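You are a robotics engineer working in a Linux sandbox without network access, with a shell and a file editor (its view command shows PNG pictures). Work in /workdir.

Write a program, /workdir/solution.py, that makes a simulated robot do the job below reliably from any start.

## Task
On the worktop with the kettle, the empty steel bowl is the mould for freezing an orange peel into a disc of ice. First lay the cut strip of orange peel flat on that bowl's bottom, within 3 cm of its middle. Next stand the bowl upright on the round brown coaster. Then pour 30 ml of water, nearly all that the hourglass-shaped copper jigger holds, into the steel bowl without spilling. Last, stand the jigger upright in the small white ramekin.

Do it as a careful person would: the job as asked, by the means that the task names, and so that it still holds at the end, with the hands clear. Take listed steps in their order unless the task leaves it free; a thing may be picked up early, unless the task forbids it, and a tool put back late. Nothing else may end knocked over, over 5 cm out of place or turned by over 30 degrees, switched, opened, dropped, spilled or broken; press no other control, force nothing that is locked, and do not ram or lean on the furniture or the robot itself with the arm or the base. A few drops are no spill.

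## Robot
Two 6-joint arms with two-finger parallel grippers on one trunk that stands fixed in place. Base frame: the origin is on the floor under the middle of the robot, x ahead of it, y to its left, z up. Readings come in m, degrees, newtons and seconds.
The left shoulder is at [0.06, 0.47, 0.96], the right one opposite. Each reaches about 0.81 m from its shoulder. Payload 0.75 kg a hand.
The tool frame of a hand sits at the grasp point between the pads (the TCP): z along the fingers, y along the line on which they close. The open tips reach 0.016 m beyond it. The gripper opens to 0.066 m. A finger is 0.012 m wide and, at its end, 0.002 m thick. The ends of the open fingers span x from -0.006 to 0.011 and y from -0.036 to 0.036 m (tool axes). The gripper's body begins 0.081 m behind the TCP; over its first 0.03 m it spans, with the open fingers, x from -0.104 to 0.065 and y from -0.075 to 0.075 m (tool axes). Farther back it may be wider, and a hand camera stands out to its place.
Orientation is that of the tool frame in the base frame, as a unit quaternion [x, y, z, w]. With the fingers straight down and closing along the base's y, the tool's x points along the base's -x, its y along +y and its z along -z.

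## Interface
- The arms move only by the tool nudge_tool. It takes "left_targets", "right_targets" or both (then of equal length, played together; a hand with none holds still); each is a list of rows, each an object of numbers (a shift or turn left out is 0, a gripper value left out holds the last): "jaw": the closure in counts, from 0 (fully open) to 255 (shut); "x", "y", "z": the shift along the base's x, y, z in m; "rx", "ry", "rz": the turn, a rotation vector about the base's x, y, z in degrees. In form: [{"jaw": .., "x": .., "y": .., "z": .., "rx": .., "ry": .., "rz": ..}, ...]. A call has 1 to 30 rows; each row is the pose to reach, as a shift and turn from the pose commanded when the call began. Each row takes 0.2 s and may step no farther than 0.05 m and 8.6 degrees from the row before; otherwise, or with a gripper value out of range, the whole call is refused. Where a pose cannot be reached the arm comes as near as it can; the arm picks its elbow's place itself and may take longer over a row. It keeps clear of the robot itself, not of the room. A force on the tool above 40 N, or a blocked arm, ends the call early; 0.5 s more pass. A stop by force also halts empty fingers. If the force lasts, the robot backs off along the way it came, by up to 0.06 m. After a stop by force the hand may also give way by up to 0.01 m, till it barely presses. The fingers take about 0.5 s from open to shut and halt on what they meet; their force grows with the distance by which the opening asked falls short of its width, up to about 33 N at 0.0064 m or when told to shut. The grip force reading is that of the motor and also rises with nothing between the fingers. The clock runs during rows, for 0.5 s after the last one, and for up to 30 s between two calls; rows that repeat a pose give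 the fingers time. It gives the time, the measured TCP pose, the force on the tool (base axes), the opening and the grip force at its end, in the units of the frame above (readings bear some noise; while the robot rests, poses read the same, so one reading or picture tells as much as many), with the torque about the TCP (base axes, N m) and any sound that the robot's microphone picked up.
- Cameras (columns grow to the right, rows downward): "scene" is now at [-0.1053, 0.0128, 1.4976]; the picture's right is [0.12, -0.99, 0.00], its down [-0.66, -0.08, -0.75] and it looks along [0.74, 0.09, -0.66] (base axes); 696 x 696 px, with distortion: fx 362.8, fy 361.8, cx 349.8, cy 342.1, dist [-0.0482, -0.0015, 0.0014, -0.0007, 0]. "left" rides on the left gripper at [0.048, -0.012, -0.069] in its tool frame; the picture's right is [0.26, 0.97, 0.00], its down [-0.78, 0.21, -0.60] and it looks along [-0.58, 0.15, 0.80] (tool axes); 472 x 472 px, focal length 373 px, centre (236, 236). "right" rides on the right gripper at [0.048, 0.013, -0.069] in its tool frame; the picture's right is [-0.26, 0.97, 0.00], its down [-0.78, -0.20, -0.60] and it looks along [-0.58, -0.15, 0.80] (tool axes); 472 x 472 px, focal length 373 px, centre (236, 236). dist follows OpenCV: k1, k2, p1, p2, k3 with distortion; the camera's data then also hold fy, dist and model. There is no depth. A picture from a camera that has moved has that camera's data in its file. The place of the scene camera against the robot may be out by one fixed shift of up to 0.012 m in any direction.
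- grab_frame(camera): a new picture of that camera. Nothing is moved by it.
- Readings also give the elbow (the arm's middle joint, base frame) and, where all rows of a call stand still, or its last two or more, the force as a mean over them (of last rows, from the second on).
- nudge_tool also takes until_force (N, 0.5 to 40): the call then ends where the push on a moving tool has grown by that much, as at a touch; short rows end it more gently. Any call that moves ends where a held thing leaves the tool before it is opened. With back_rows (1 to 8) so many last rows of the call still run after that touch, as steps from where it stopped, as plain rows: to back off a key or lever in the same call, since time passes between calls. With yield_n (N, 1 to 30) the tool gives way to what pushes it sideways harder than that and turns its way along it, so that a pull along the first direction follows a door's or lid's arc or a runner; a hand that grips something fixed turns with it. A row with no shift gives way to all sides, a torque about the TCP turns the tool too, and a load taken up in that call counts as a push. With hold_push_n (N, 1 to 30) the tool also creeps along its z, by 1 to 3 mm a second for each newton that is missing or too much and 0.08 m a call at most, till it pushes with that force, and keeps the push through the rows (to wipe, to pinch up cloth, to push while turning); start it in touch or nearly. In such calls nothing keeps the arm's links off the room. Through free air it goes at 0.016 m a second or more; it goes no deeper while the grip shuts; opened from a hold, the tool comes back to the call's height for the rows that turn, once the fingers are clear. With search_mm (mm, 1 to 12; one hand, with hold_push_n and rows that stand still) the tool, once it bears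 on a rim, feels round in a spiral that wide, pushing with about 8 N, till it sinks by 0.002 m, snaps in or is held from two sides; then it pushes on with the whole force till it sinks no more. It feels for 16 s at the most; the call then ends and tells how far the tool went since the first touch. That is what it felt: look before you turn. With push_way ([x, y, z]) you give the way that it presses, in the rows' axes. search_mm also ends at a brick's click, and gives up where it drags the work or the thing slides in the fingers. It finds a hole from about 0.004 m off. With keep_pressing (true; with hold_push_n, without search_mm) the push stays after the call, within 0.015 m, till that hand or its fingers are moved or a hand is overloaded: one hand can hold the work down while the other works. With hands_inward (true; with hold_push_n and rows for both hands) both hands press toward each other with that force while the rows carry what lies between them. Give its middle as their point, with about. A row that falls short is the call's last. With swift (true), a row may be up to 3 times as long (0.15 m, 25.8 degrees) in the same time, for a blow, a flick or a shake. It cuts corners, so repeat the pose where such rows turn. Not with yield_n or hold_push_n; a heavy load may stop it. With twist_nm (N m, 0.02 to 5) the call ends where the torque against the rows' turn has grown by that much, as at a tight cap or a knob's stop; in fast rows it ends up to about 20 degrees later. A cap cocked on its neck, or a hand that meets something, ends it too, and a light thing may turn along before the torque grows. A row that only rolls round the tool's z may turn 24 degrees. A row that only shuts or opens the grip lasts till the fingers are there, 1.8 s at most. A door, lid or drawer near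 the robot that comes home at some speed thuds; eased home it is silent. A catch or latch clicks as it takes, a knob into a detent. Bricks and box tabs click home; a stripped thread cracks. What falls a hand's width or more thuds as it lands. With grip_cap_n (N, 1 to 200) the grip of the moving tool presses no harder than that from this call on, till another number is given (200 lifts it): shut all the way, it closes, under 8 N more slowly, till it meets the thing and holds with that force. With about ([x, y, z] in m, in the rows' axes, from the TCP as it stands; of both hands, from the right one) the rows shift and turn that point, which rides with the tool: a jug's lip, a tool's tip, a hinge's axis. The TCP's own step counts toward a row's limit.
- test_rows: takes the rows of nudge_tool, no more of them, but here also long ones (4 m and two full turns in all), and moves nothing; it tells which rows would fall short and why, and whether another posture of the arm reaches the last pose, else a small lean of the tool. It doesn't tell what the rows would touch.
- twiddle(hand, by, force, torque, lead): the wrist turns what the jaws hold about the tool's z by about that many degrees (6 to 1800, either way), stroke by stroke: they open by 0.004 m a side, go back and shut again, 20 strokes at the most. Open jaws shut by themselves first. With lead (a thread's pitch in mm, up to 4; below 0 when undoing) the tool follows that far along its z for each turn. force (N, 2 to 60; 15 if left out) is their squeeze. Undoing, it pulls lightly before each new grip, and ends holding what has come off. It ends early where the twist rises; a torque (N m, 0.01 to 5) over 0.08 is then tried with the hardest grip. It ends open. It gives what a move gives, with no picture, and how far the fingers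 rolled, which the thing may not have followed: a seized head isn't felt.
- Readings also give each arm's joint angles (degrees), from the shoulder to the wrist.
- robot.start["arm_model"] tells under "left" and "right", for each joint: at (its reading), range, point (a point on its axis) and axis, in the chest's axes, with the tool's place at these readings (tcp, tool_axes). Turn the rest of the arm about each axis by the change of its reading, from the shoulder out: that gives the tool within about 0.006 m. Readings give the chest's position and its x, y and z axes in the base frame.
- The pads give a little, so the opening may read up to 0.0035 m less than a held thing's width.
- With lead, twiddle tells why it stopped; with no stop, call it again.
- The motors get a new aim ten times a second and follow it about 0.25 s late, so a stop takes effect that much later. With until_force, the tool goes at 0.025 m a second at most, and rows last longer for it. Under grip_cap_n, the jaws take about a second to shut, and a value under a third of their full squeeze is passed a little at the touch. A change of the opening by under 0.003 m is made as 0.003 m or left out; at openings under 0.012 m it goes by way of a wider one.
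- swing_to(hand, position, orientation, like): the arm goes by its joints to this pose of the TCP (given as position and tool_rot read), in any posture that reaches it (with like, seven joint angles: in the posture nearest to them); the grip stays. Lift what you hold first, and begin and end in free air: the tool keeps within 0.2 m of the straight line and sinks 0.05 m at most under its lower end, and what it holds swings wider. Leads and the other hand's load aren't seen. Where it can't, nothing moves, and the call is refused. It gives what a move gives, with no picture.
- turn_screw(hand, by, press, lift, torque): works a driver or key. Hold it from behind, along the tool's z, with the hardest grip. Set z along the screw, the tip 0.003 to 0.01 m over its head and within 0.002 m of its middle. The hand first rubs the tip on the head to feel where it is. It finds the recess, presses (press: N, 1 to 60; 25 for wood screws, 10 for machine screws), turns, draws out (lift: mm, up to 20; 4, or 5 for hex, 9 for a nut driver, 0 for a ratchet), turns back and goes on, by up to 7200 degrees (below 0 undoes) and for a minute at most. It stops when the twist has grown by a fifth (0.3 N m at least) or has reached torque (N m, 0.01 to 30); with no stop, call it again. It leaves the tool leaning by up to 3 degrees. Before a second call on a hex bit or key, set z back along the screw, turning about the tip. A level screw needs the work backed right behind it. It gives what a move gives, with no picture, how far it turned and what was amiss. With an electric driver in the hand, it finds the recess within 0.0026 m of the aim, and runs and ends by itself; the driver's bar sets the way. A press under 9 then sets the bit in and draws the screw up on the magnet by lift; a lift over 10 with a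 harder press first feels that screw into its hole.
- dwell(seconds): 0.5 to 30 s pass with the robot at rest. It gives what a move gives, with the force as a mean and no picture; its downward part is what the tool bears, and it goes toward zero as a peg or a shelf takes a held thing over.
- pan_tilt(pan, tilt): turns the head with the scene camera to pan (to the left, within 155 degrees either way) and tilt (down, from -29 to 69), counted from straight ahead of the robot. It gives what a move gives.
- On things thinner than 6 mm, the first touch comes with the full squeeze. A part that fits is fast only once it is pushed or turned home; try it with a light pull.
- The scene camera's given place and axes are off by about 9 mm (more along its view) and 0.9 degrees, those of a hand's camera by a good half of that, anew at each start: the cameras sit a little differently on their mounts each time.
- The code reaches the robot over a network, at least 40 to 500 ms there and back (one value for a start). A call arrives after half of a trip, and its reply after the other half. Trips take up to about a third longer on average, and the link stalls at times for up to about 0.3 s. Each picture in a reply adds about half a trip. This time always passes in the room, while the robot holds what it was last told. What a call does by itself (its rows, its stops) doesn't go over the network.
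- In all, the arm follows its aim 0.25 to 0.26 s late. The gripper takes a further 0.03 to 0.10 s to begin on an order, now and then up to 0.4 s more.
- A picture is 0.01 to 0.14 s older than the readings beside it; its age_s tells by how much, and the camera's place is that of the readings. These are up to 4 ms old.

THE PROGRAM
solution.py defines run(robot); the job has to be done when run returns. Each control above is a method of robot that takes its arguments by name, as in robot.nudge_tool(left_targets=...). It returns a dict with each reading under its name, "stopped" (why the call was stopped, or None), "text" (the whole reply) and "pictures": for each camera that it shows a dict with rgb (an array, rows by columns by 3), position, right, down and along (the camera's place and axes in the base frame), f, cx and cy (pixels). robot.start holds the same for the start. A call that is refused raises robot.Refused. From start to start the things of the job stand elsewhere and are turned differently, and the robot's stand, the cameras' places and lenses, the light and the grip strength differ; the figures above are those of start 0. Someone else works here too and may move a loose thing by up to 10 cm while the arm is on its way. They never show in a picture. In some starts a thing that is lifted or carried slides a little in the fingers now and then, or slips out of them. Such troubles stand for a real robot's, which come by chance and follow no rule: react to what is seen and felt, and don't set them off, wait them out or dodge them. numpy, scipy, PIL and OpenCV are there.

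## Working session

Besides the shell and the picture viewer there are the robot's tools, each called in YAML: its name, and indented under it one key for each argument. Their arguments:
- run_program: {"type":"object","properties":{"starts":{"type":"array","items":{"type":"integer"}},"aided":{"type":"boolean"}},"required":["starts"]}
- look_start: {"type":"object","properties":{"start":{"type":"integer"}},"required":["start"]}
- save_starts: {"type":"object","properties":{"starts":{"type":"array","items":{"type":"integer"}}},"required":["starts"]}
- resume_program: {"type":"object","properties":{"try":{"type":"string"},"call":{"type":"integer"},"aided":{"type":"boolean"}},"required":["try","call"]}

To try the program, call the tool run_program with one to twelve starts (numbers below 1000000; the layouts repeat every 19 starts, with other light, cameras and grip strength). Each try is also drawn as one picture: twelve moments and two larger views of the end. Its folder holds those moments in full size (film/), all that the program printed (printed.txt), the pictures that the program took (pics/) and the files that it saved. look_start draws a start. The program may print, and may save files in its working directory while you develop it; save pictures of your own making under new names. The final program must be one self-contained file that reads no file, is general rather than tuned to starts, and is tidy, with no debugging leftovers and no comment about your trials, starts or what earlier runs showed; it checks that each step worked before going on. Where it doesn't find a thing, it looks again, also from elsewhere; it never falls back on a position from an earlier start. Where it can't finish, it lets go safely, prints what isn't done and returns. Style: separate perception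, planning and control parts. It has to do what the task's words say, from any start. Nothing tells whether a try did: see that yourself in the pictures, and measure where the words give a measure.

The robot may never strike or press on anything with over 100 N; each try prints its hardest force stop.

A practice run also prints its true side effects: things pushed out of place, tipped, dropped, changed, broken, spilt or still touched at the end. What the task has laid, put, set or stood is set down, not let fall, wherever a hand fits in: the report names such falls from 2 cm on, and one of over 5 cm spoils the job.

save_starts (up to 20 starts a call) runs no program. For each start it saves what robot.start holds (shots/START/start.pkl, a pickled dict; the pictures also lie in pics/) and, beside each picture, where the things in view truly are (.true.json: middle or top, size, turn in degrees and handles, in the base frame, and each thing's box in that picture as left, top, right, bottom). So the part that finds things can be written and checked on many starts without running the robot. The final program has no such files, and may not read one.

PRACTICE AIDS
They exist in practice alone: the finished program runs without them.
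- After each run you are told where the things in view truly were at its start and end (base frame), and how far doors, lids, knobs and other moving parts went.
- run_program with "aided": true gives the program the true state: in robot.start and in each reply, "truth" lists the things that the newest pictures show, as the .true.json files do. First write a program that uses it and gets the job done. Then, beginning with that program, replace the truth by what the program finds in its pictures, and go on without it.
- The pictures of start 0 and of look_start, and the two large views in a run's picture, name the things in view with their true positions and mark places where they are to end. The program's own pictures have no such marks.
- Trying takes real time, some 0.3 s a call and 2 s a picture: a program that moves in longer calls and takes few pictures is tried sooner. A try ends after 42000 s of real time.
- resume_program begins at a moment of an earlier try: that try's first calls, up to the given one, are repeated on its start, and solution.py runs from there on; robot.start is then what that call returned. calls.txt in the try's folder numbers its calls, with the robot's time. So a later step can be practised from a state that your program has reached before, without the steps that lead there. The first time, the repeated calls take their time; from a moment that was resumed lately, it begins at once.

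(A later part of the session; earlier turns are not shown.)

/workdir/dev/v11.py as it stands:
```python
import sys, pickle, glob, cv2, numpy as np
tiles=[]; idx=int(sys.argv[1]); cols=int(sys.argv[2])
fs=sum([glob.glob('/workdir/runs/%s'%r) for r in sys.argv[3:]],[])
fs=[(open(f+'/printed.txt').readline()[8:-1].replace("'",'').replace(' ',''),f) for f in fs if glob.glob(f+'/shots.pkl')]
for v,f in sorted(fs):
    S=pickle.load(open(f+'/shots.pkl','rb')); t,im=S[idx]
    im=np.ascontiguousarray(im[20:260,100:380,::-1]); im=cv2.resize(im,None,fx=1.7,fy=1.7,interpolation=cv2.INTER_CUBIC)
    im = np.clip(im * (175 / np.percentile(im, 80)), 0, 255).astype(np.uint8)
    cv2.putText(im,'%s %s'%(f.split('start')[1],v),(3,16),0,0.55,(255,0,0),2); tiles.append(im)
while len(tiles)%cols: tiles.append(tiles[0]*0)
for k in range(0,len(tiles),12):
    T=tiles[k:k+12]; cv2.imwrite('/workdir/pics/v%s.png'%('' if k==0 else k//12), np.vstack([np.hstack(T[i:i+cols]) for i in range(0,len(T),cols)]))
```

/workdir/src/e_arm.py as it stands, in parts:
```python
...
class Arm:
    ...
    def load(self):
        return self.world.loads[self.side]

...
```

run_program:
  starts: [31,50,69,88,107,126,145,164,183,202,221,240]
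  aided: true

```text
start 31: the program ran to its end; ended at 300 s after 196 calls; force stops 0; side effects: jigger is still touched; picture: runs/045_start31/film.png
truly, at the start (base frame, m): orange peel middle [0.38, 0.13, 0.914]; steel cube bowl middle [0.509, 0.331, 0.938], turned 123.0 degrees; coaster middle [0.45, 0.088, 0.913], turned 53.0 degrees; tall copper jigger middle [0.367, -0.17, 0.971], turned -31.0 degrees; ramekin middle [0.573, -0.107, 0.933], turned 0.0 degrees; kettle switch middle [0.549, -0.453, 0.948], turned to 0.0 degrees (shut 0.0, open 14.0); kettle lid middle [0.623, -0.371, 1.125], turned to -0.0 degrees (shut 0.0, open 82.0); kettle middle [0.632, -0.398, 1.024], turned -70.0 degrees; kettle base middle [0.621, -0.368, 0.921], turned -70.0 degrees
truly, at the end (base frame, m): orange peel middle [0.451, 0.085, 0.924]; steel cube bowl middle [0.453, 0.087, 0.944], turned 95.0 degrees; tall copper jigger middle [0.351, 0.119, 1.028], turned -16.0 degrees; ramekin middle [0.573, -0.107, 0.933], turned 0.0 degrees; top sink run drawer middle [0.524, 0.155, 0.787], slid to 0.0 (shut 0.0, open 0.475); orange middle [0.711, 0.003, 0.953]; second sink run drawer middle [0.524, 0.155, 0.641], slid to 0.0 (shut 0.0, open 0.475); white fruit bowl middle [0.757, -0.015, 0.934], turned -90.0 degrees
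truly, parts that move: kettle switch turns from 0 (shut) to 14 (open) degrees: 0 at the start, 0 to 0 on the way, 0 at the end; kettle lid turns from 0 (shut) to 82 (open) degrees: -0 at the start, -0 to -0 on the way, -0 at the end; top sink run drawer slides from 0 (shut) to 475 (open) mm: 0 at the start, 0 to 0 on the way, 0 at the end; second sink run drawer slides from 0 (shut) to 475 (open) mm: 0 at the start, 0 to 0 on the way, 0 at the end
variant {'secs': 6, 'after': 2.5}

start 50: the program ran to its end; ended at 347 s after 266 calls; force stops 0; side effects: jigger is still touched; picture: runs/045_start50/film.png
truly, at the start (base frame, m): orange peel middle [0.38, 0.13, 0.914]; steel cube bowl middle [0.509, 0.331, 0.938], turned 123.0 degrees; coaster middle [0.45, 0.088, 0.913], turned 53.0 degrees; tall copper jigger middle [0.367, -0.17, 0.971], turned -31.0 degrees; ramekin middle [0.573, -0.107, 0.933], turned 0.0 degrees; kettle switch middle [0.549, -0.453, 0.948], turned to 0.0 degrees (shut 0.0, open 14.0); kettle lid middle [0.623, -0.371, 1.125], turned to -0.0 degrees (shut 0.0, open 82.0); kettle middle [0.632, -0.398, 1.024], turned -70.0 degrees; kettle base middle [0.621, -0.368, 0.921], turned -70.0 degrees
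truly, at the end (base frame, m): orange peel middle [0.451, 0.087, 0.924]; steel cube bowl middle [0.449, 0.088, 0.944], turned 95.0 degrees; tall copper jigger middle [0.349, 0.123, 1.036], turned -14.0 degrees; ramekin middle [0.573, -0.107, 0.933], turned 0.0 degrees; top sink run drawer middle [0.524, 0.155, 0.787], slid to 0.0 (shut 0.0, open 0.475); orange middle [0.711, 0.003, 0.953]; second sink run drawer middle [0.524, 0.155, 0.641], slid to 0.0 (shut 0.0, open 0.475); white fruit bowl middle [0.757, -0.015, 0.934], turned -90.0 degrees
truly, parts that move: kettle switch turns from 0 (shut) to 14 (open) degrees: 0 at the start, 0 to 0 on the way, 0 at the end; kettle lid turns from 0 (shut) to 82 (open) degrees: -0 at the start, -0 to -0 on the way, -0 at the end; top sink run drawer slides from 0 (shut) to 475 (open) mm: 0 at the start, 0 to 0 on the way, 0 at the end; second sink run drawer slides from 0 (shut) to 475 (open) mm: 0 at the start, 0 to 0 on the way, 0 at the end
variant {'secs': 4, 'after': 4, 'a': 38, 'b': 70, 'h': 0.047}
Trouble: the left arm was stopped: stopped in row 3 (left hand): the held thing left the tool; the commanded pose is now the measured one
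Trouble: not flipped

start 69: the program ran to its end; ended at 356 s after 256 calls; force stops 0; side effects: jigger is still touched; picture: runs/045_start69/film.png
truly, at the start (base frame, m): orange peel middle [0.38, 0.13, 0.914]; steel cube bowl middle [0.509, 0.331, 0.938], turned 123.0 degrees; coaster middle [0.45, 0.088, 0.913], turned 53.0 degrees; tall copper jigger middle [0.367, -0.17, 0.971], turned -31.0 degrees; ramekin middle [0.573, -0.107, 0.933], turned 0.0 degrees; kettle switch middle [0.549, -0.453, 0.948], turned to 0.0 degrees (shut 0.0, open 14.0); kettle lid middle [0.623, -0.371, 1.125], turned to -0.0 degrees (shut 0.0, open 82.0); kettle middle [0.632, -0.398, 1.024], turned -70.0 degrees; kettle base middle [0.621, -0.368, 0.921], turned -70.0 degrees
truly, at the end (base frame, m): orange peel middle [0.457, 0.084, 0.924]; steel cube bowl middle [0.449, 0.087, 0.944], turned 95.0 degrees; tall copper jigger middle [0.381, 0.113, 1.063], turned -16.0 degrees; ramekin middle [0.573, -0.107, 0.933], turned 0.0 degrees; top sink run drawer middle [0.524, 0.155, 0.787], slid to 0.0 (shut 0.0, open 0.475); orange middle [0.711, 0.003, 0.953]; white fruit bowl middle [0.757, -0.015, 0.934], turned -90.0 degrees; orange middle [0.756, -0.061, 0.953]; second sink run drawer middle [0.524, 0.155, 0.641], slid to 0.0 (shut 0.0, open 0.475)
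truly, parts that move: kettle switch turns from 0 (shut) to 14 (open) degrees: 0 at the start, 0 to 0 on the way, 0 at the end; kettle lid turns from 0 (shut) to 82 (open) degrees: -0 at the start, -0 to -0 on the way, -0 at the end; top sink run drawer slides from 0 (shut) to 475 (open) mm: 0 at the start, 0 to 0 on the way, 0 at the end; second sink run drawer slides from 0 (shut) to 475 (open) mm: 0 at the start, 0 to 0 on the way, 0 at the end; third sink run drawer slides from 0 (shut) to 475 (open) mm: 0 at the start, 0 to 0 on the way, 0 at the end
variant {'secs': 4, 'after': 4, 's': -0.015, 'a': 34, 'b': 75, 'h': 0.056}
Trouble: not flipped
Trouble: the bowl has slipped from the fingers

start 88: the program ran to its end; ended at 376 s after 286 calls; force stops 0; side effects: jigger is still touched; picture: runs/045_start88/film.png
truly, at the start (base frame, m): orange peel middle [0.38, 0.13, 0.914]; steel cube bowl middle [0.509, 0.331, 0.938], turned 123.0 degrees; coaster middle [0.45, 0.088, 0.913], turned 53.0 degrees; tall copper jigger middle [0.367, -0.17, 0.971], turned -31.0 degrees; ramekin middle [0.573, -0.107, 0.933], turned 0.0 degrees; kettle switch middle [0.549, -0.453, 0.948], turned to 0.0 degrees (shut 0.0, open 14.0); kettle lid middle [0.623, -0.371, 1.125], turned to -0.0 degrees (shut 0.0, open 82.0); kettle middle [0.632, -0.398, 1.024], turned -70.0 degrees; kettle base middle [0.621, -0.368, 0.921], turned -70.0 degrees
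truly, at the end (base frame, m): orange peel middle [0.452, 0.088, 0.924]; steel cube bowl middle [0.449, 0.088, 0.944], turned 94.0 degrees; tall copper jigger middle [0.349, 0.121, 1.03], turned -13.0 degrees; ramekin middle [0.573, -0.107, 0.933], turned 0.0 degrees; top sink run drawer middle [0.524, 0.155, 0.787], slid to 0.0 (shut 0.0, open 0.475); orange middle [0.711, 0.003, 0.953]; second sink run drawer middle [0.524, 0.155, 0.641], slid to 0.0 (shut 0.0, open 0.475); white fruit bowl middle [0.757, -0.015, 0.934], turned -90.0 degrees
truly, parts that move: kettle switch turns from 0 (shut) to 14 (open) degrees: 0 at the start, 0 to 0 on the way, 0 at the end; kettle lid turns from 0 (shut) to 82 (open) degrees: -0 at the start, -0 to -0 on the way, -0 at the end; top sink run drawer slides from 0 (shut) to 475 (open) mm: 0 at the start, 0 to 0 on the way, 0 at the end; second sink run drawer slides from 0 (shut) to 475 (open) mm: 0 at the start, 0 to 0 on the way, 0 at the end; third sink run drawer slides from 0 (shut) to 475 (open) mm: 0 at the start, 0 to 0 on the way, 0 at the end
variant {'secs': 6, 'after': 2.5}
Trouble: not flipped
Trouble: not flipped

start 107: the program ran to its end; ended at 298 s after 198 calls; force stops 0; side effects: jigger is still touched; picture: runs/045_start107/film.png
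truly, at the start (base frame, m): orange peel middle [0.38, 0.13, 0.914]; steel cube bowl middle [0.509, 0.331, 0.938], turned 123.0 degrees; coaster middle [0.45, 0.088, 0.913], turned 53.0 degrees; tall copper jigger middle [0.367, -0.17, 0.971], turned -31.0 degrees; ramekin middle [0.573, -0.107, 0.933], turned 0.0 degrees; kettle switch middle [0.549, -0.453, 0.948], turned to 0.0 degrees (shut 0.0, open 14.0); kettle lid middle [0.623, -0.371, 1.125], turned to -0.0 degrees (shut 0.0, open 82.0); kettle middle [0.632, -0.398, 1.024], turned -70.0 degrees; kettle base middle [0.621, -0.368, 0.921], turned -70.0 degrees
truly, at the end (base frame, m): orange peel middle [0.45, 0.085, 0.924]; steel cube bowl middle [0.448, 0.086, 0.944], turned 94.0 degrees; tall copper jigger middle [0.348, 0.121, 1.032], turned -15.0 degrees; ramekin middle [0.573, -0.107, 0.933], turned 0.0 degrees; top sink run drawer middle [0.524, 0.155, 0.787], slid to 0.0 (shut 0.0, open 0.475); orange middle [0.711, 0.003, 0.953]; second sink run drawer middle [0.524, 0.155, 0.641], slid to 0.0 (shut 0.0, open 0.475); white fruit bowl middle [0.757, -0.015, 0.934], turned -90.0 degrees
truly, parts that move: kettle switch turns from 0 (shut) to 14 (open) degrees: 0 at the start, 0 to 0 on the way, 0 at the end; kettle lid turns from 0 (shut) to 82 (open) degrees: -0 at the start, -0 to -0 on the way, -0 at the end; top sink run drawer slides from 0 (shut) to 475 (open) mm: 0 at the start, 0 to 0 on the way, 0 at the end; second sink run drawer slides from 0 (shut) to 475 (open) mm: 0 at the start, 0 to 0 on the way, 0 at the end
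variant {'secs': 4, 'after': 4, 'a': 38, 'b': 70, 'h': 0.047}

start 126: the program ran to its end; ended at 231 s after 145 calls; force stops 0; side effects: none; picture: runs/045_start126/film.png
truly, at the start (base frame, m): orange peel middle [0.38, 0.13, 0.914]; steel cube bowl middle [0.509, 0.331, 0.938], turned 123.0 degrees; coaster middle [0.45, 0.088, 0.913], turned 53.0 degrees; tall copper jigger middle [0.367, -0.17, 0.971], turned -31.0 degrees; ramekin middle [0.573, -0.107, 0.933], turned 0.0 degrees; kettle switch middle [0.549, -0.453, 0.948], turned to 0.0 degrees (shut 0.0, open 14.0); kettle lid middle [0.623, -0.371, 1.125], turned to -0.0 degrees (shut 0.0, open 82.0); kettle middle [0.632, -0.398, 1.024], turned -70.0 degrees; kettle base middle [0.621, -0.368, 0.921], turned -70.0 degrees; top sink run drawer middle [0.524, 0.155, 0.787], slid to 0.0 (shut 0.0, open 0.475)
truly, at the end (base frame, m): orange peel middle [0.369, 0.187, 0.914]; steel cube bowl middle [0.509, 0.331, 0.938], turned 123.0 degrees; coaster middle [0.45, 0.088, 0.913], turned 53.0 degrees; tall copper jigger middle [0.367, -0.17, 0.971], turned -31.0 degrees; ramekin middle [0.573, -0.107, 0.933], turned 0.0 degrees; top sink run drawer middle [0.524, 0.155, 0.787], slid to 0.0 (shut 0.0, open 0.475); kettle switch middle [0.549, -0.453, 0.948], turned to 0.0 degrees (shut 0.0, open 14.0); kettle lid middle [0.623, -0.371, 1.125], turned to -0.0 degrees (shut 0.0, open 82.0); kettle middle [0.632, -0.398, 1.024], turned -70.0 degrees; kettle base middle [0.621, -0.368, 0.921], turned -70.0 degrees; second sink run drawer middle [0.524, 0.155, 0.641], slid to 0.0 (shut 0.0, open 0.475)
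truly, parts that move: kettle switch turns from 0 (shut) to 14 (open) degrees: 0 at the start, 0 to 0 on the way, 0 at the end; kettle lid turns from 0 (shut) to 82 (open) degrees: -0 at the start, -0 to -0 on the way, -0 at the end; top sink run drawer slides from 0 (shut) to 475 (open) mm: 0 at the start, 0 to 0 on the way, 0 at the end; second sink run drawer slides from 0 (shut) to 475 (open) mm: 0 at the start, 0 to 0 on the way, 0 at the end
variant {'secs': 4, 'after': 4, 's': -0.015, 'a': 34, 'b': 75, 'h': 0.056}
Trouble: the peel has slipped from the fingers
Trouble: not flipped
Trouble: not flipped

start 145: the program ran to its end; ended at 241 s after 188 calls; force stops 0; side effects: jigger is still touched; picture: runs/045_start145/film.png
truly, at the start (base frame, m): orange peel middle [0.38, 0.13, 0.914]; steel cube bowl middle [0.509, 0.331, 0.938], turned 123.0 degrees; coaster middle [0.45, 0.088, 0.913], turned 53.0 degrees; tall copper jigger middle [0.367, -0.17, 0.971], turned -31.0 degrees; ramekin middle [0.573, -0.107, 0.933], turned 0.0 degrees; kettle switch middle [0.549, -0.453, 0.948], turned to 0.0 degrees (shut 0.0, open 14.0); kettle lid middle [0.623, -0.371, 1.125], turned to -0.0 degrees (shut 0.0, open 82.0); kettle middle [0.632, -0.398, 1.024], turned -70.0 degrees; kettle base middle [0.621, -0.368, 0.921], turned -70.0 degrees
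truly, at the end (base frame, m): orange peel middle [0.456, 0.084, 0.924]; steel cube bowl middle [0.453, 0.086, 0.944], turned 94.0 degrees; tall copper jigger middle [0.353, 0.117, 1.03], turned -11.0 degrees; ramekin middle [0.573, -0.107, 0.933], turned 0.0 degrees; top sink run drawer middle [0.524, 0.155, 0.787], slid to 0.0 (shut 0.0, open 0.475); orange middle [0.711, 0.003, 0.953]; second sink run drawer middle [0.524, 0.155, 0.641], slid to 0.0 (shut 0.0, open 0.475); white fruit bowl middle [0.757, -0.015, 0.934], turned -90.0 degrees; orange middle [0.756, -0.061, 0.953]
truly, parts that move: kettle switch turns from 0 (shut) to 14 (open) degrees: 0 at the start, 0 to 0 on the way, 0 at the end; kettle lid turns from 0 (shut) to 82 (open) degrees: -0 at the start, -0 to -0 on the way, -0 at the end; top sink run drawer slides from 0 (shut) to 475 (open) mm: 0 at the start, 0 to 0 on the way, 0 at the end; second sink run drawer slides from 0 (shut) to 475 (open) mm: 0 at the start, 0 to 0 on the way, 0 at the end
variant {'secs': 6, 'after': 2.5}

start 164: the program ran to its end; ended at 260 s after 193 calls; force stops 0; side effects: jigger is still touched; picture: runs/045_start164/film.png
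truly, at the start (base frame, m): orange peel middle [0.38, 0.13, 0.914]; steel cube bowl middle [0.509, 0.331, 0.938], turned 123.0 degrees; coaster middle [0.45, 0.088, 0.913], turned 53.0 degrees; tall copper jigger middle [0.367, -0.17, 0.971], turned -31.0 degrees; ramekin middle [0.573, -0.107, 0.933], turned 0.0 degrees; kettle switch middle [0.549, -0.453, 0.948], turned to 0.0 degrees (shut 0.0, open 14.0); kettle lid middle [0.623, -0.371, 1.125], turned to -0.0 degrees (shut 0.0, open 82.0); kettle middle [0.632, -0.398, 1.024], turned -70.0 degrees; kettle base middle [0.621, -0.368, 0.921], turned -70.0 degrees
truly, at the end (base frame, m): orange peel middle [0.451, 0.086, 0.924]; steel cube bowl middle [0.45, 0.087, 0.944], turned 95.0 degrees; tall copper jigger middle [0.346, 0.12, 1.028], turned -15.0 degrees; ramekin middle [0.573, -0.107, 0.933], turned 0.0 degrees; top sink run drawer middle [0.524, 0.155, 0.787], slid to 0.0 (shut 0.0, open 0.475); orange middle [0.711, 0.003, 0.953]; second sink run drawer middle [0.524, 0.155, 0.641], slid to 0.0 (shut 0.0, open 0.475); white fruit bowl middle [0.757, -0.015, 0.934], turned -90.0 degrees
truly, parts that move: kettle switch turns from 0 (shut) to 14 (open) degrees: 0 at the start, 0 to 0 on the way, 0 at the end; kettle lid turns from 0 (shut) to 82 (open) degrees: -0 at the start, -0 to -0 on the way, -0 at the end; top sink run drawer slides from 0 (shut) to 475 (open) mm: 0 at the start, 0 to 0 on the way, 0 at the end; second sink run drawer slides from 0 (shut) to 475 (open) mm: 0 at the start, 0 to 0 on the way, 0 at the end
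variant {'secs': 4, 'after': 4, 'a': 38, 'b': 70, 'h': 0.047}

start 183: the program ran to its end; ended at 265 s after 196 calls; force stops 0; side effects: jigger tipped; jigger is still touched; picture: runs/045_start183/film.png
truly, at the start (base frame, m): orange peel middle [0.38, 0.13, 0.914]; steel cube bowl middle [0.509, 0.331, 0.938], turned 123.0 degrees; coaster middle [0.45, 0.088, 0.913], turned 53.0 degrees; tall copper jigger middle [0.367, -0.17, 0.971], turned -31.0 degrees; ramekin middle [0.573, -0.107, 0.933], turned 0.0 degrees; kettle switch middle [0.549, -0.453, 0.948], turned to 0.0 degrees (shut 0.0, open 14.0); kettle lid middle [0.623, -0.371, 1.125], turned to -0.0 degrees (shut 0.0, open 82.0); kettle middle [0.632, -0.398, 1.024], turned -70.0 degrees; kettle base middle [0.621, -0.368, 0.921], turned -70.0 degrees
truly, at the end (base frame, m): orange peel middle [0.449, 0.087, 0.924]; steel cube bowl middle [0.45, 0.089, 0.944], turned 94.0 degrees; tall copper jigger middle [0.388, 0.111, 1.068], turned -8.0 degrees; ramekin middle [0.573, -0.107, 0.933], turned 0.0 degrees; top sink run drawer middle [0.524, 0.155, 0.787], slid to 0.0 (shut 0.0, open 0.475); orange middle [0.711, 0.003, 0.953]; white fruit bowl middle [0.757, -0.015, 0.934], turned -90.0 degrees; orange middle [0.756, -0.061, 0.953]; second sink run drawer middle [0.524, 0.155, 0.641], slid to 0.0 (shut 0.0, open 0.475); orange middle [0.804, 0.001, 0.953]
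truly, parts that move: kettle switch turns from 0 (shut) to 14 (open) degrees: 0 at the start, 0 to 0 on the way, 0 at the end; kettle lid turns from 0 (shut) to 82 (open) degrees: -0 at the start, -0 to -0 on the way, -0 at the end; top sink run drawer slides from 0 (shut) to 475 (open) mm: 0 at the start, 0 to 0 on the way, 0 at the end; second sink run drawer slides from 0 (shut) to 475 (open) mm: 0 at the start, 0 to 0 on the way, 0 at the end
variant {'secs': 4, 'after': 4, 's': -0.015, 'a': 34, 'b': 75, 'h': 0.056}

start 202: the program ran to its end; ended at 358 s after 250 calls; force stops 0; side effects: jigger is still touched; picture: runs/045_start202/film.png
truly, at the start (base frame, m): orange peel middle [0.38, 0.13, 0.914]; steel cube bowl middle [0.509, 0.331, 0.938], turned 123.0 degrees; coaster middle [0.45, 0.088, 0.913], turned 53.0 degrees; tall copper jigger middle [0.367, -0.17, 0.971], turned -31.0 degrees; ramekin middle [0.573, -0.107, 0.933], turned 0.0 degrees; kettle switch middle [0.549, -0.453, 0.948], turned to 0.0 degrees (shut 0.0, open 14.0); kettle lid middle [0.623, -0.371, 1.125], turned to -0.0 degrees (shut 0.0, open 82.0); kettle middle [0.632, -0.398, 1.024], turned -70.0 degrees; kettle base middle [0.621, -0.368, 0.921], turned -70.0 degrees; top sink run drawer middle [0.524, 0.155, 0.787], slid to 0.0 (shut 0.0, open 0.475)
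truly, at the end (base frame, m): orange peel middle [0.451, 0.086, 0.924]; steel cube bowl middle [0.448, 0.085, 0.944], turned 95.0 degrees; tall copper jigger middle [0.349, 0.121, 1.035], turned -16.0 degrees; ramekin middle [0.573, -0.107, 0.933], turned 0.0 degrees; top sink run drawer middle [0.524, 0.155, 0.787], slid to 0.0 (shut 0.0, open 0.475); orange middle [0.711, 0.003, 0.953]; second sink run drawer middle [0.524, 0.155, 0.641], slid to 0.0 (shut 0.0, open 0.475); white fruit bowl middle [0.757, -0.015, 0.934], turned -90.0 degrees
truly, parts that move: kettle switch turns from 0 (shut) to 14 (open) degrees: 0 at the start, 0 to 0 on the way, 0 at the end; kettle lid turns from 0 (shut) to 82 (open) degrees: -0 at the start, -0 to -0 on the way, -0 at the end; top sink run drawer slides from 0 (shut) to 475 (open) mm: 0 at the start, 0 to 0 on the way, 0 at the end; second sink run drawer slides from 0 (shut) to 475 (open) mm: 0 at the start, 0 to 0 on the way, 0 at the end
variant {'secs': 6, 'after': 2.5}
Trouble: not flipped

start 221: the program ran to its end; ended at 232 s after 196 calls; force stops 0; side effects: jigger tipped; jigger is still touched; picture: runs/045_start221/film.png
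truly, at the start (base frame, m): orange peel middle [0.38, 0.13, 0.914]; steel cube bowl middle [0.509, 0.331, 0.938], turned 123.0 degrees; coaster middle [0.45, 0.088, 0.913], turned 53.0 degrees; tall copper jigger middle [0.367, -0.17, 0.971], turned -31.0 degrees; ramekin middle [0.573, -0.107, 0.933], turned 0.0 degrees; kettle switch middle [0.549, -0.453, 0.948], turned to 0.0 degrees (shut 0.0, open 14.0); kettle lid middle [0.623, -0.371, 1.125], turned to -0.0 degrees (shut 0.0, open 82.0); kettle middle [0.632, -0.398, 1.024], turned -70.0 degrees; kettle base middle [0.621, -0.368, 0.921], turned -70.0 degrees
truly, at the end (base frame, m): orange peel middle [0.45, 0.088, 0.924]; steel cube bowl middle [0.447, 0.087, 0.944], turned 94.0 degrees; tall copper jigger middle [0.344, 0.12, 1.034], turned -8.0 degrees; ramekin middle [0.573, -0.107, 0.933], turned 0.0 degrees; top sink run drawer middle [0.524, 0.155, 0.787], slid to 0.0 (shut 0.0, open 0.475); orange middle [0.711, 0.003, 0.953]; second sink run drawer middle [0.524, 0.155, 0.641], slid to 0.0 (shut 0.0, open 0.475); white fruit bowl middle [0.757, -0.015, 0.934], turned -90.0 degrees
truly, parts that move: kettle switch turns from 0 (shut) to 14 (open) degrees: 0 at the start, 0 to 0 on the way, 0 at the end; kettle lid turns from 0 (shut) to 82 (open) degrees: -0 at the start, -0 to -0 on the way, -0 at the end; top sink run drawer slides from 0 (shut) to 475 (open) mm: 0 at the start, 0 to 0 on the way, 0 at the end; second sink run drawer slides from 0 (shut) to 475 (open) mm: 0 at the start, 0 to 0 on the way, 0 at the end
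variant {'secs': 4, 'after': 4, 'a': 38, 'b': 70, 'h': 0.047}

start 240: the program ran to its end; ended at 246 s after 189 calls; force stops 0; side effects: jigger is still touched; picture: runs/045_start240/film.png
truly, at the start (base frame, m): orange peel middle [0.38, 0.13, 0.914]; steel cube bowl middle [0.509, 0.331, 0.938], turned 123.0 degrees; coaster middle [0.45, 0.088, 0.913], turned 53.0 degrees; tall copper jigger middle [0.367, -0.17, 0.971], turned -31.0 degrees; ramekin middle [0.573, -0.107, 0.933], turned 0.0 degrees; kettle switch middle [0.549, -0.453, 0.948], turned to 0.0 degrees (shut 0.0, open 14.0); kettle lid middle [0.623, -0.371, 1.125], turned to -0.0 degrees (shut 0.0, open 82.0); kettle middle [0.632, -0.398, 1.024], turned -70.0 degrees; kettle base middle [0.621, -0.368, 0.921], turned -70.0 degrees
truly, at the end (base frame, m): orange peel middle [0.453, 0.088, 0.924]; steel cube bowl middle [0.451, 0.088, 0.944], turned 94.0 degrees; tall copper jigger middle [0.387, 0.115, 1.069], turned -12.0 degrees; ramekin middle [0.573, -0.107, 0.933], turned 0.0 degrees; top sink run drawer middle [0.524, 0.155, 0.787], slid to 0.0 (shut 0.0, open 0.475); orange middle [0.711, 0.003, 0.953]; white fruit bowl middle [0.757, -0.015, 0.934], turned -90.0 degrees; orange middle [0.756, -0.061, 0.953]; second sink run drawer middle [0.524, 0.155, 0.641], slid to 0.0 (shut 0.0, open 0.475); orange middle [0.804, 0.001, 0.953]
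truly, parts that move: kettle switch turns from 0 (shut) to 14 (open) degrees: 0 at the start, 0 to 0 on the way, 0 at the end; kettle lid turns from 0 (shut) to 82 (open) degrees: -0 at the start, -0 to -0 on the way, -0 at the end; top sink run drawer slides from 0 (shut) to 475 (open) mm: 0 at the start, 0 to 0 on the way, 0 at the end; second sink run drawer slides from 0 (shut) to 475 (open) mm: 0 at the start, 0 to 0 on the way, 0 at the end
variant {'secs': 4, 'after': 4, 's': -0.015, 'a': 34, 'b': 75, 'h': 0.056}
```

```bash
cd /workdir; python3 dev/v11.py -1 4 '045*'
```

```text
(no output)
```

View /workdir/pics/v.png

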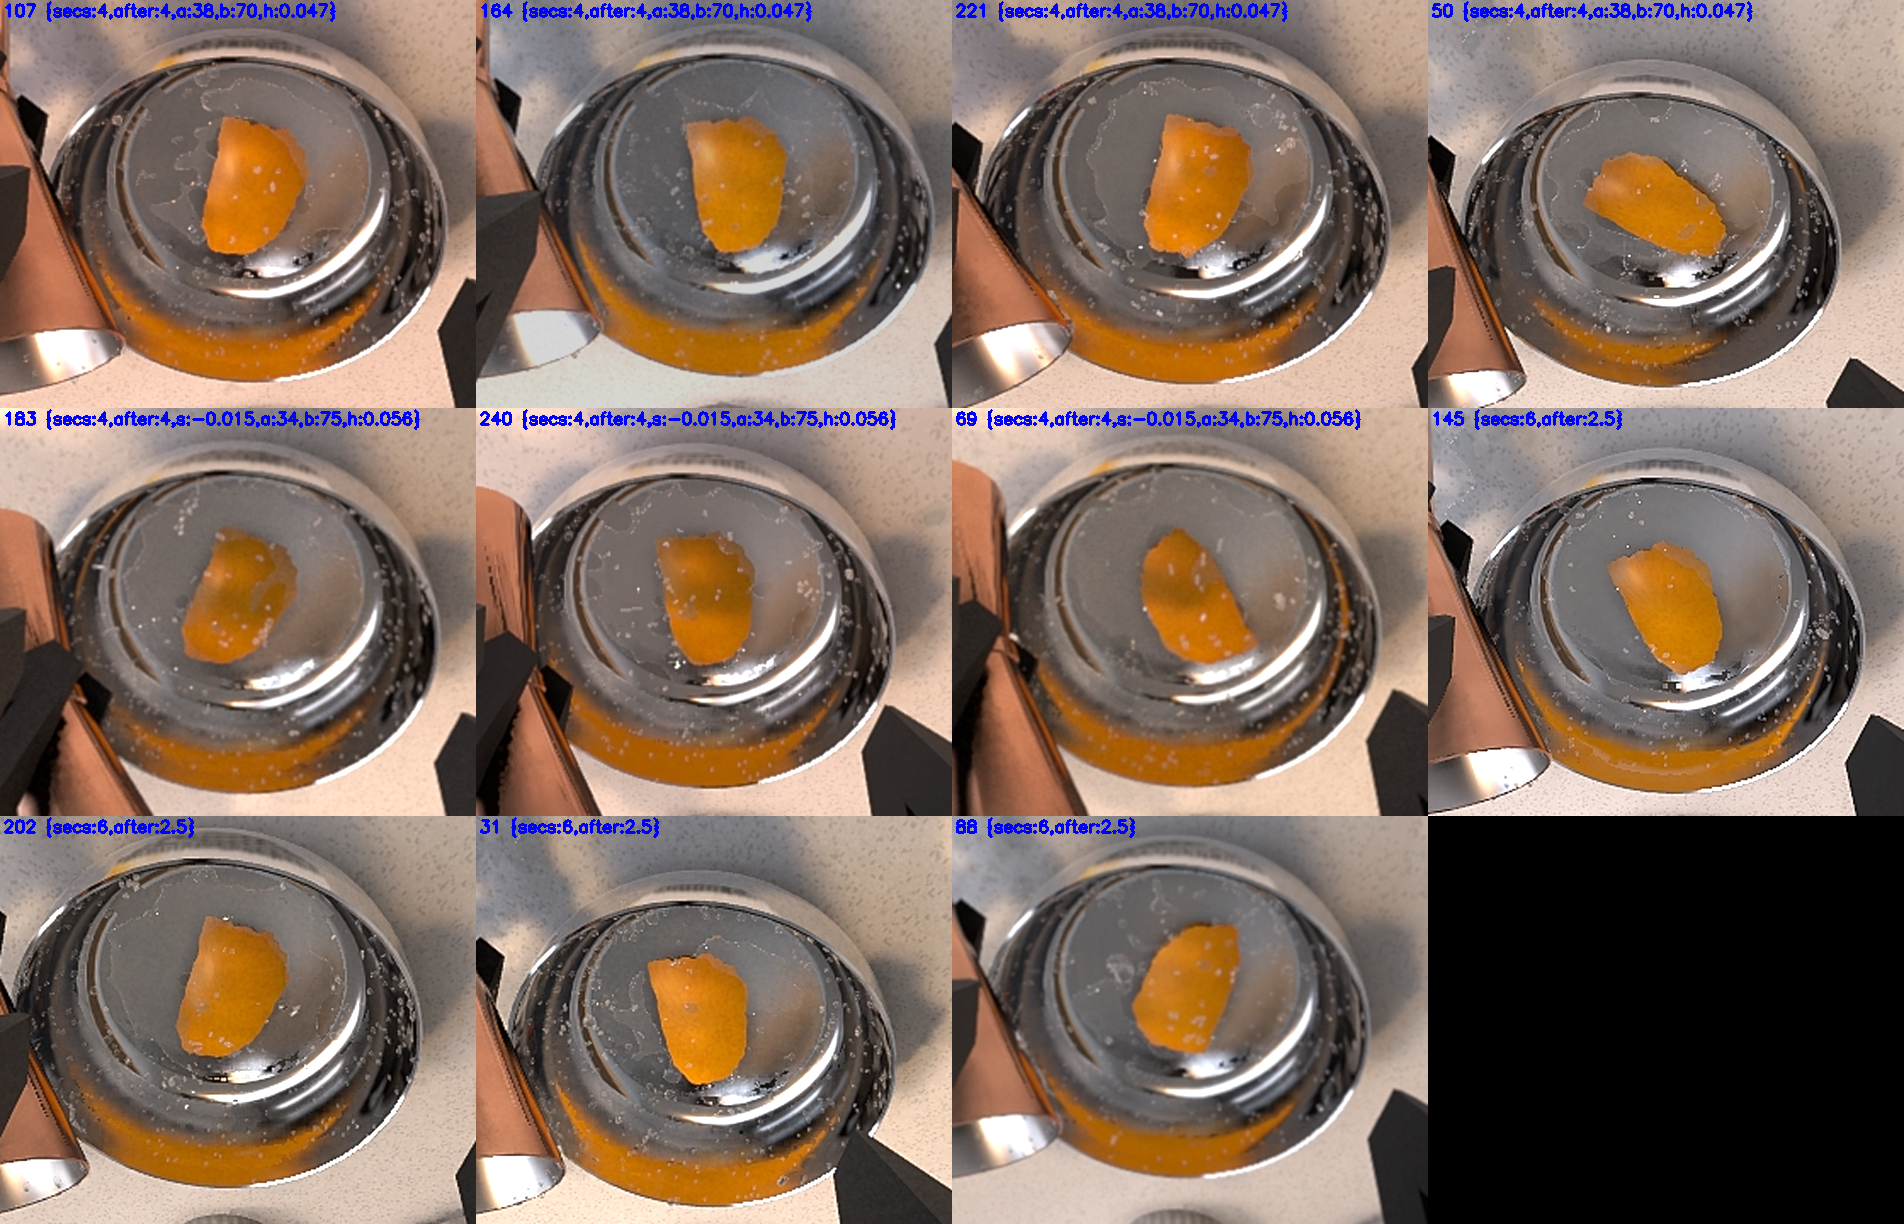

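```bash
cd /workdir; python3 - <<'E'
import pickle, cv2, numpy as np
T=[]
for s in (107,221,145,240):
    S=pickle.load(open('runs/045_start%d/shots.pkl'%s,'rb')); row=[]
    for t,im in (S[1],S[2],S[3]):
        im=np.ascontiguousarray(im[0:270,70:420,::-1]); im=cv2.resize(im,None,fx=1.75,fy=1.75,interpolation=cv2.INTER_CUBIC)
        im=np.clip(im*(175/np.percentile(im,80)),0,255).astype(np.uint8); cv2.putText(im,'%d t=%.1f'%(s,t),(3,16),0,0.55,(255,0,0),2); row.append(im)
    T.append(np.hstack(row))
cv2.imwrite('pics/v.png',np.vstack(T))
E
for s in 31 50 69 88 107 126 145 164 183 202 221 240; do echo $s $(grep snap runs/045_start$s/dev.txt | awk '{printf "%s %s  ", $2, $4}'); done
```

```text
31 278s] 1798955306.4 284s] 1798955403.0 295s] 1798956358.0 299s] 1798957034.5
50 329s] 1798955605.9 334s] 1798955688.7 342s] 1798956463.4 347s] 1798957155.4
69 337s] 1798955571.8 343s] 1798955660.3 351s] 1798956480.5 356s] 1798957193.5
88 358s] 1798955812.8 362s] 1798955884.0 372s] 1798956886.6 376s] 1798957338.4
107 278s] 1798955155.5 284s] 1798955258.1 292s] 1798956019.2 297s] 1798956716.3
126
145 223s] 1798955053.8 227s] 1798955122.8 237s] 1798956040.4 240s] 1798956531.2
164 240s] 1798955116.7 246s] 1798955232.3 254s] 1798955987.2 260s] 1798956806.8
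183 247s] 1798955184.9 252s] 1798955257.9 260s] 1798956061.7 264s] 1798956811.8
202 336s] 1798955588.8 343s] 1798955723.3 354s] 1798956714.9 358s] 1798957308.0
221 215s] 1798955074.7 219s] 1798955146.0 227s] 1798955895.7 231s] 1798956608.6
240 229s] 1798955095.3 233s] 1798955142.4 241s] 1798955936.9 246s] 1798956725.4
```

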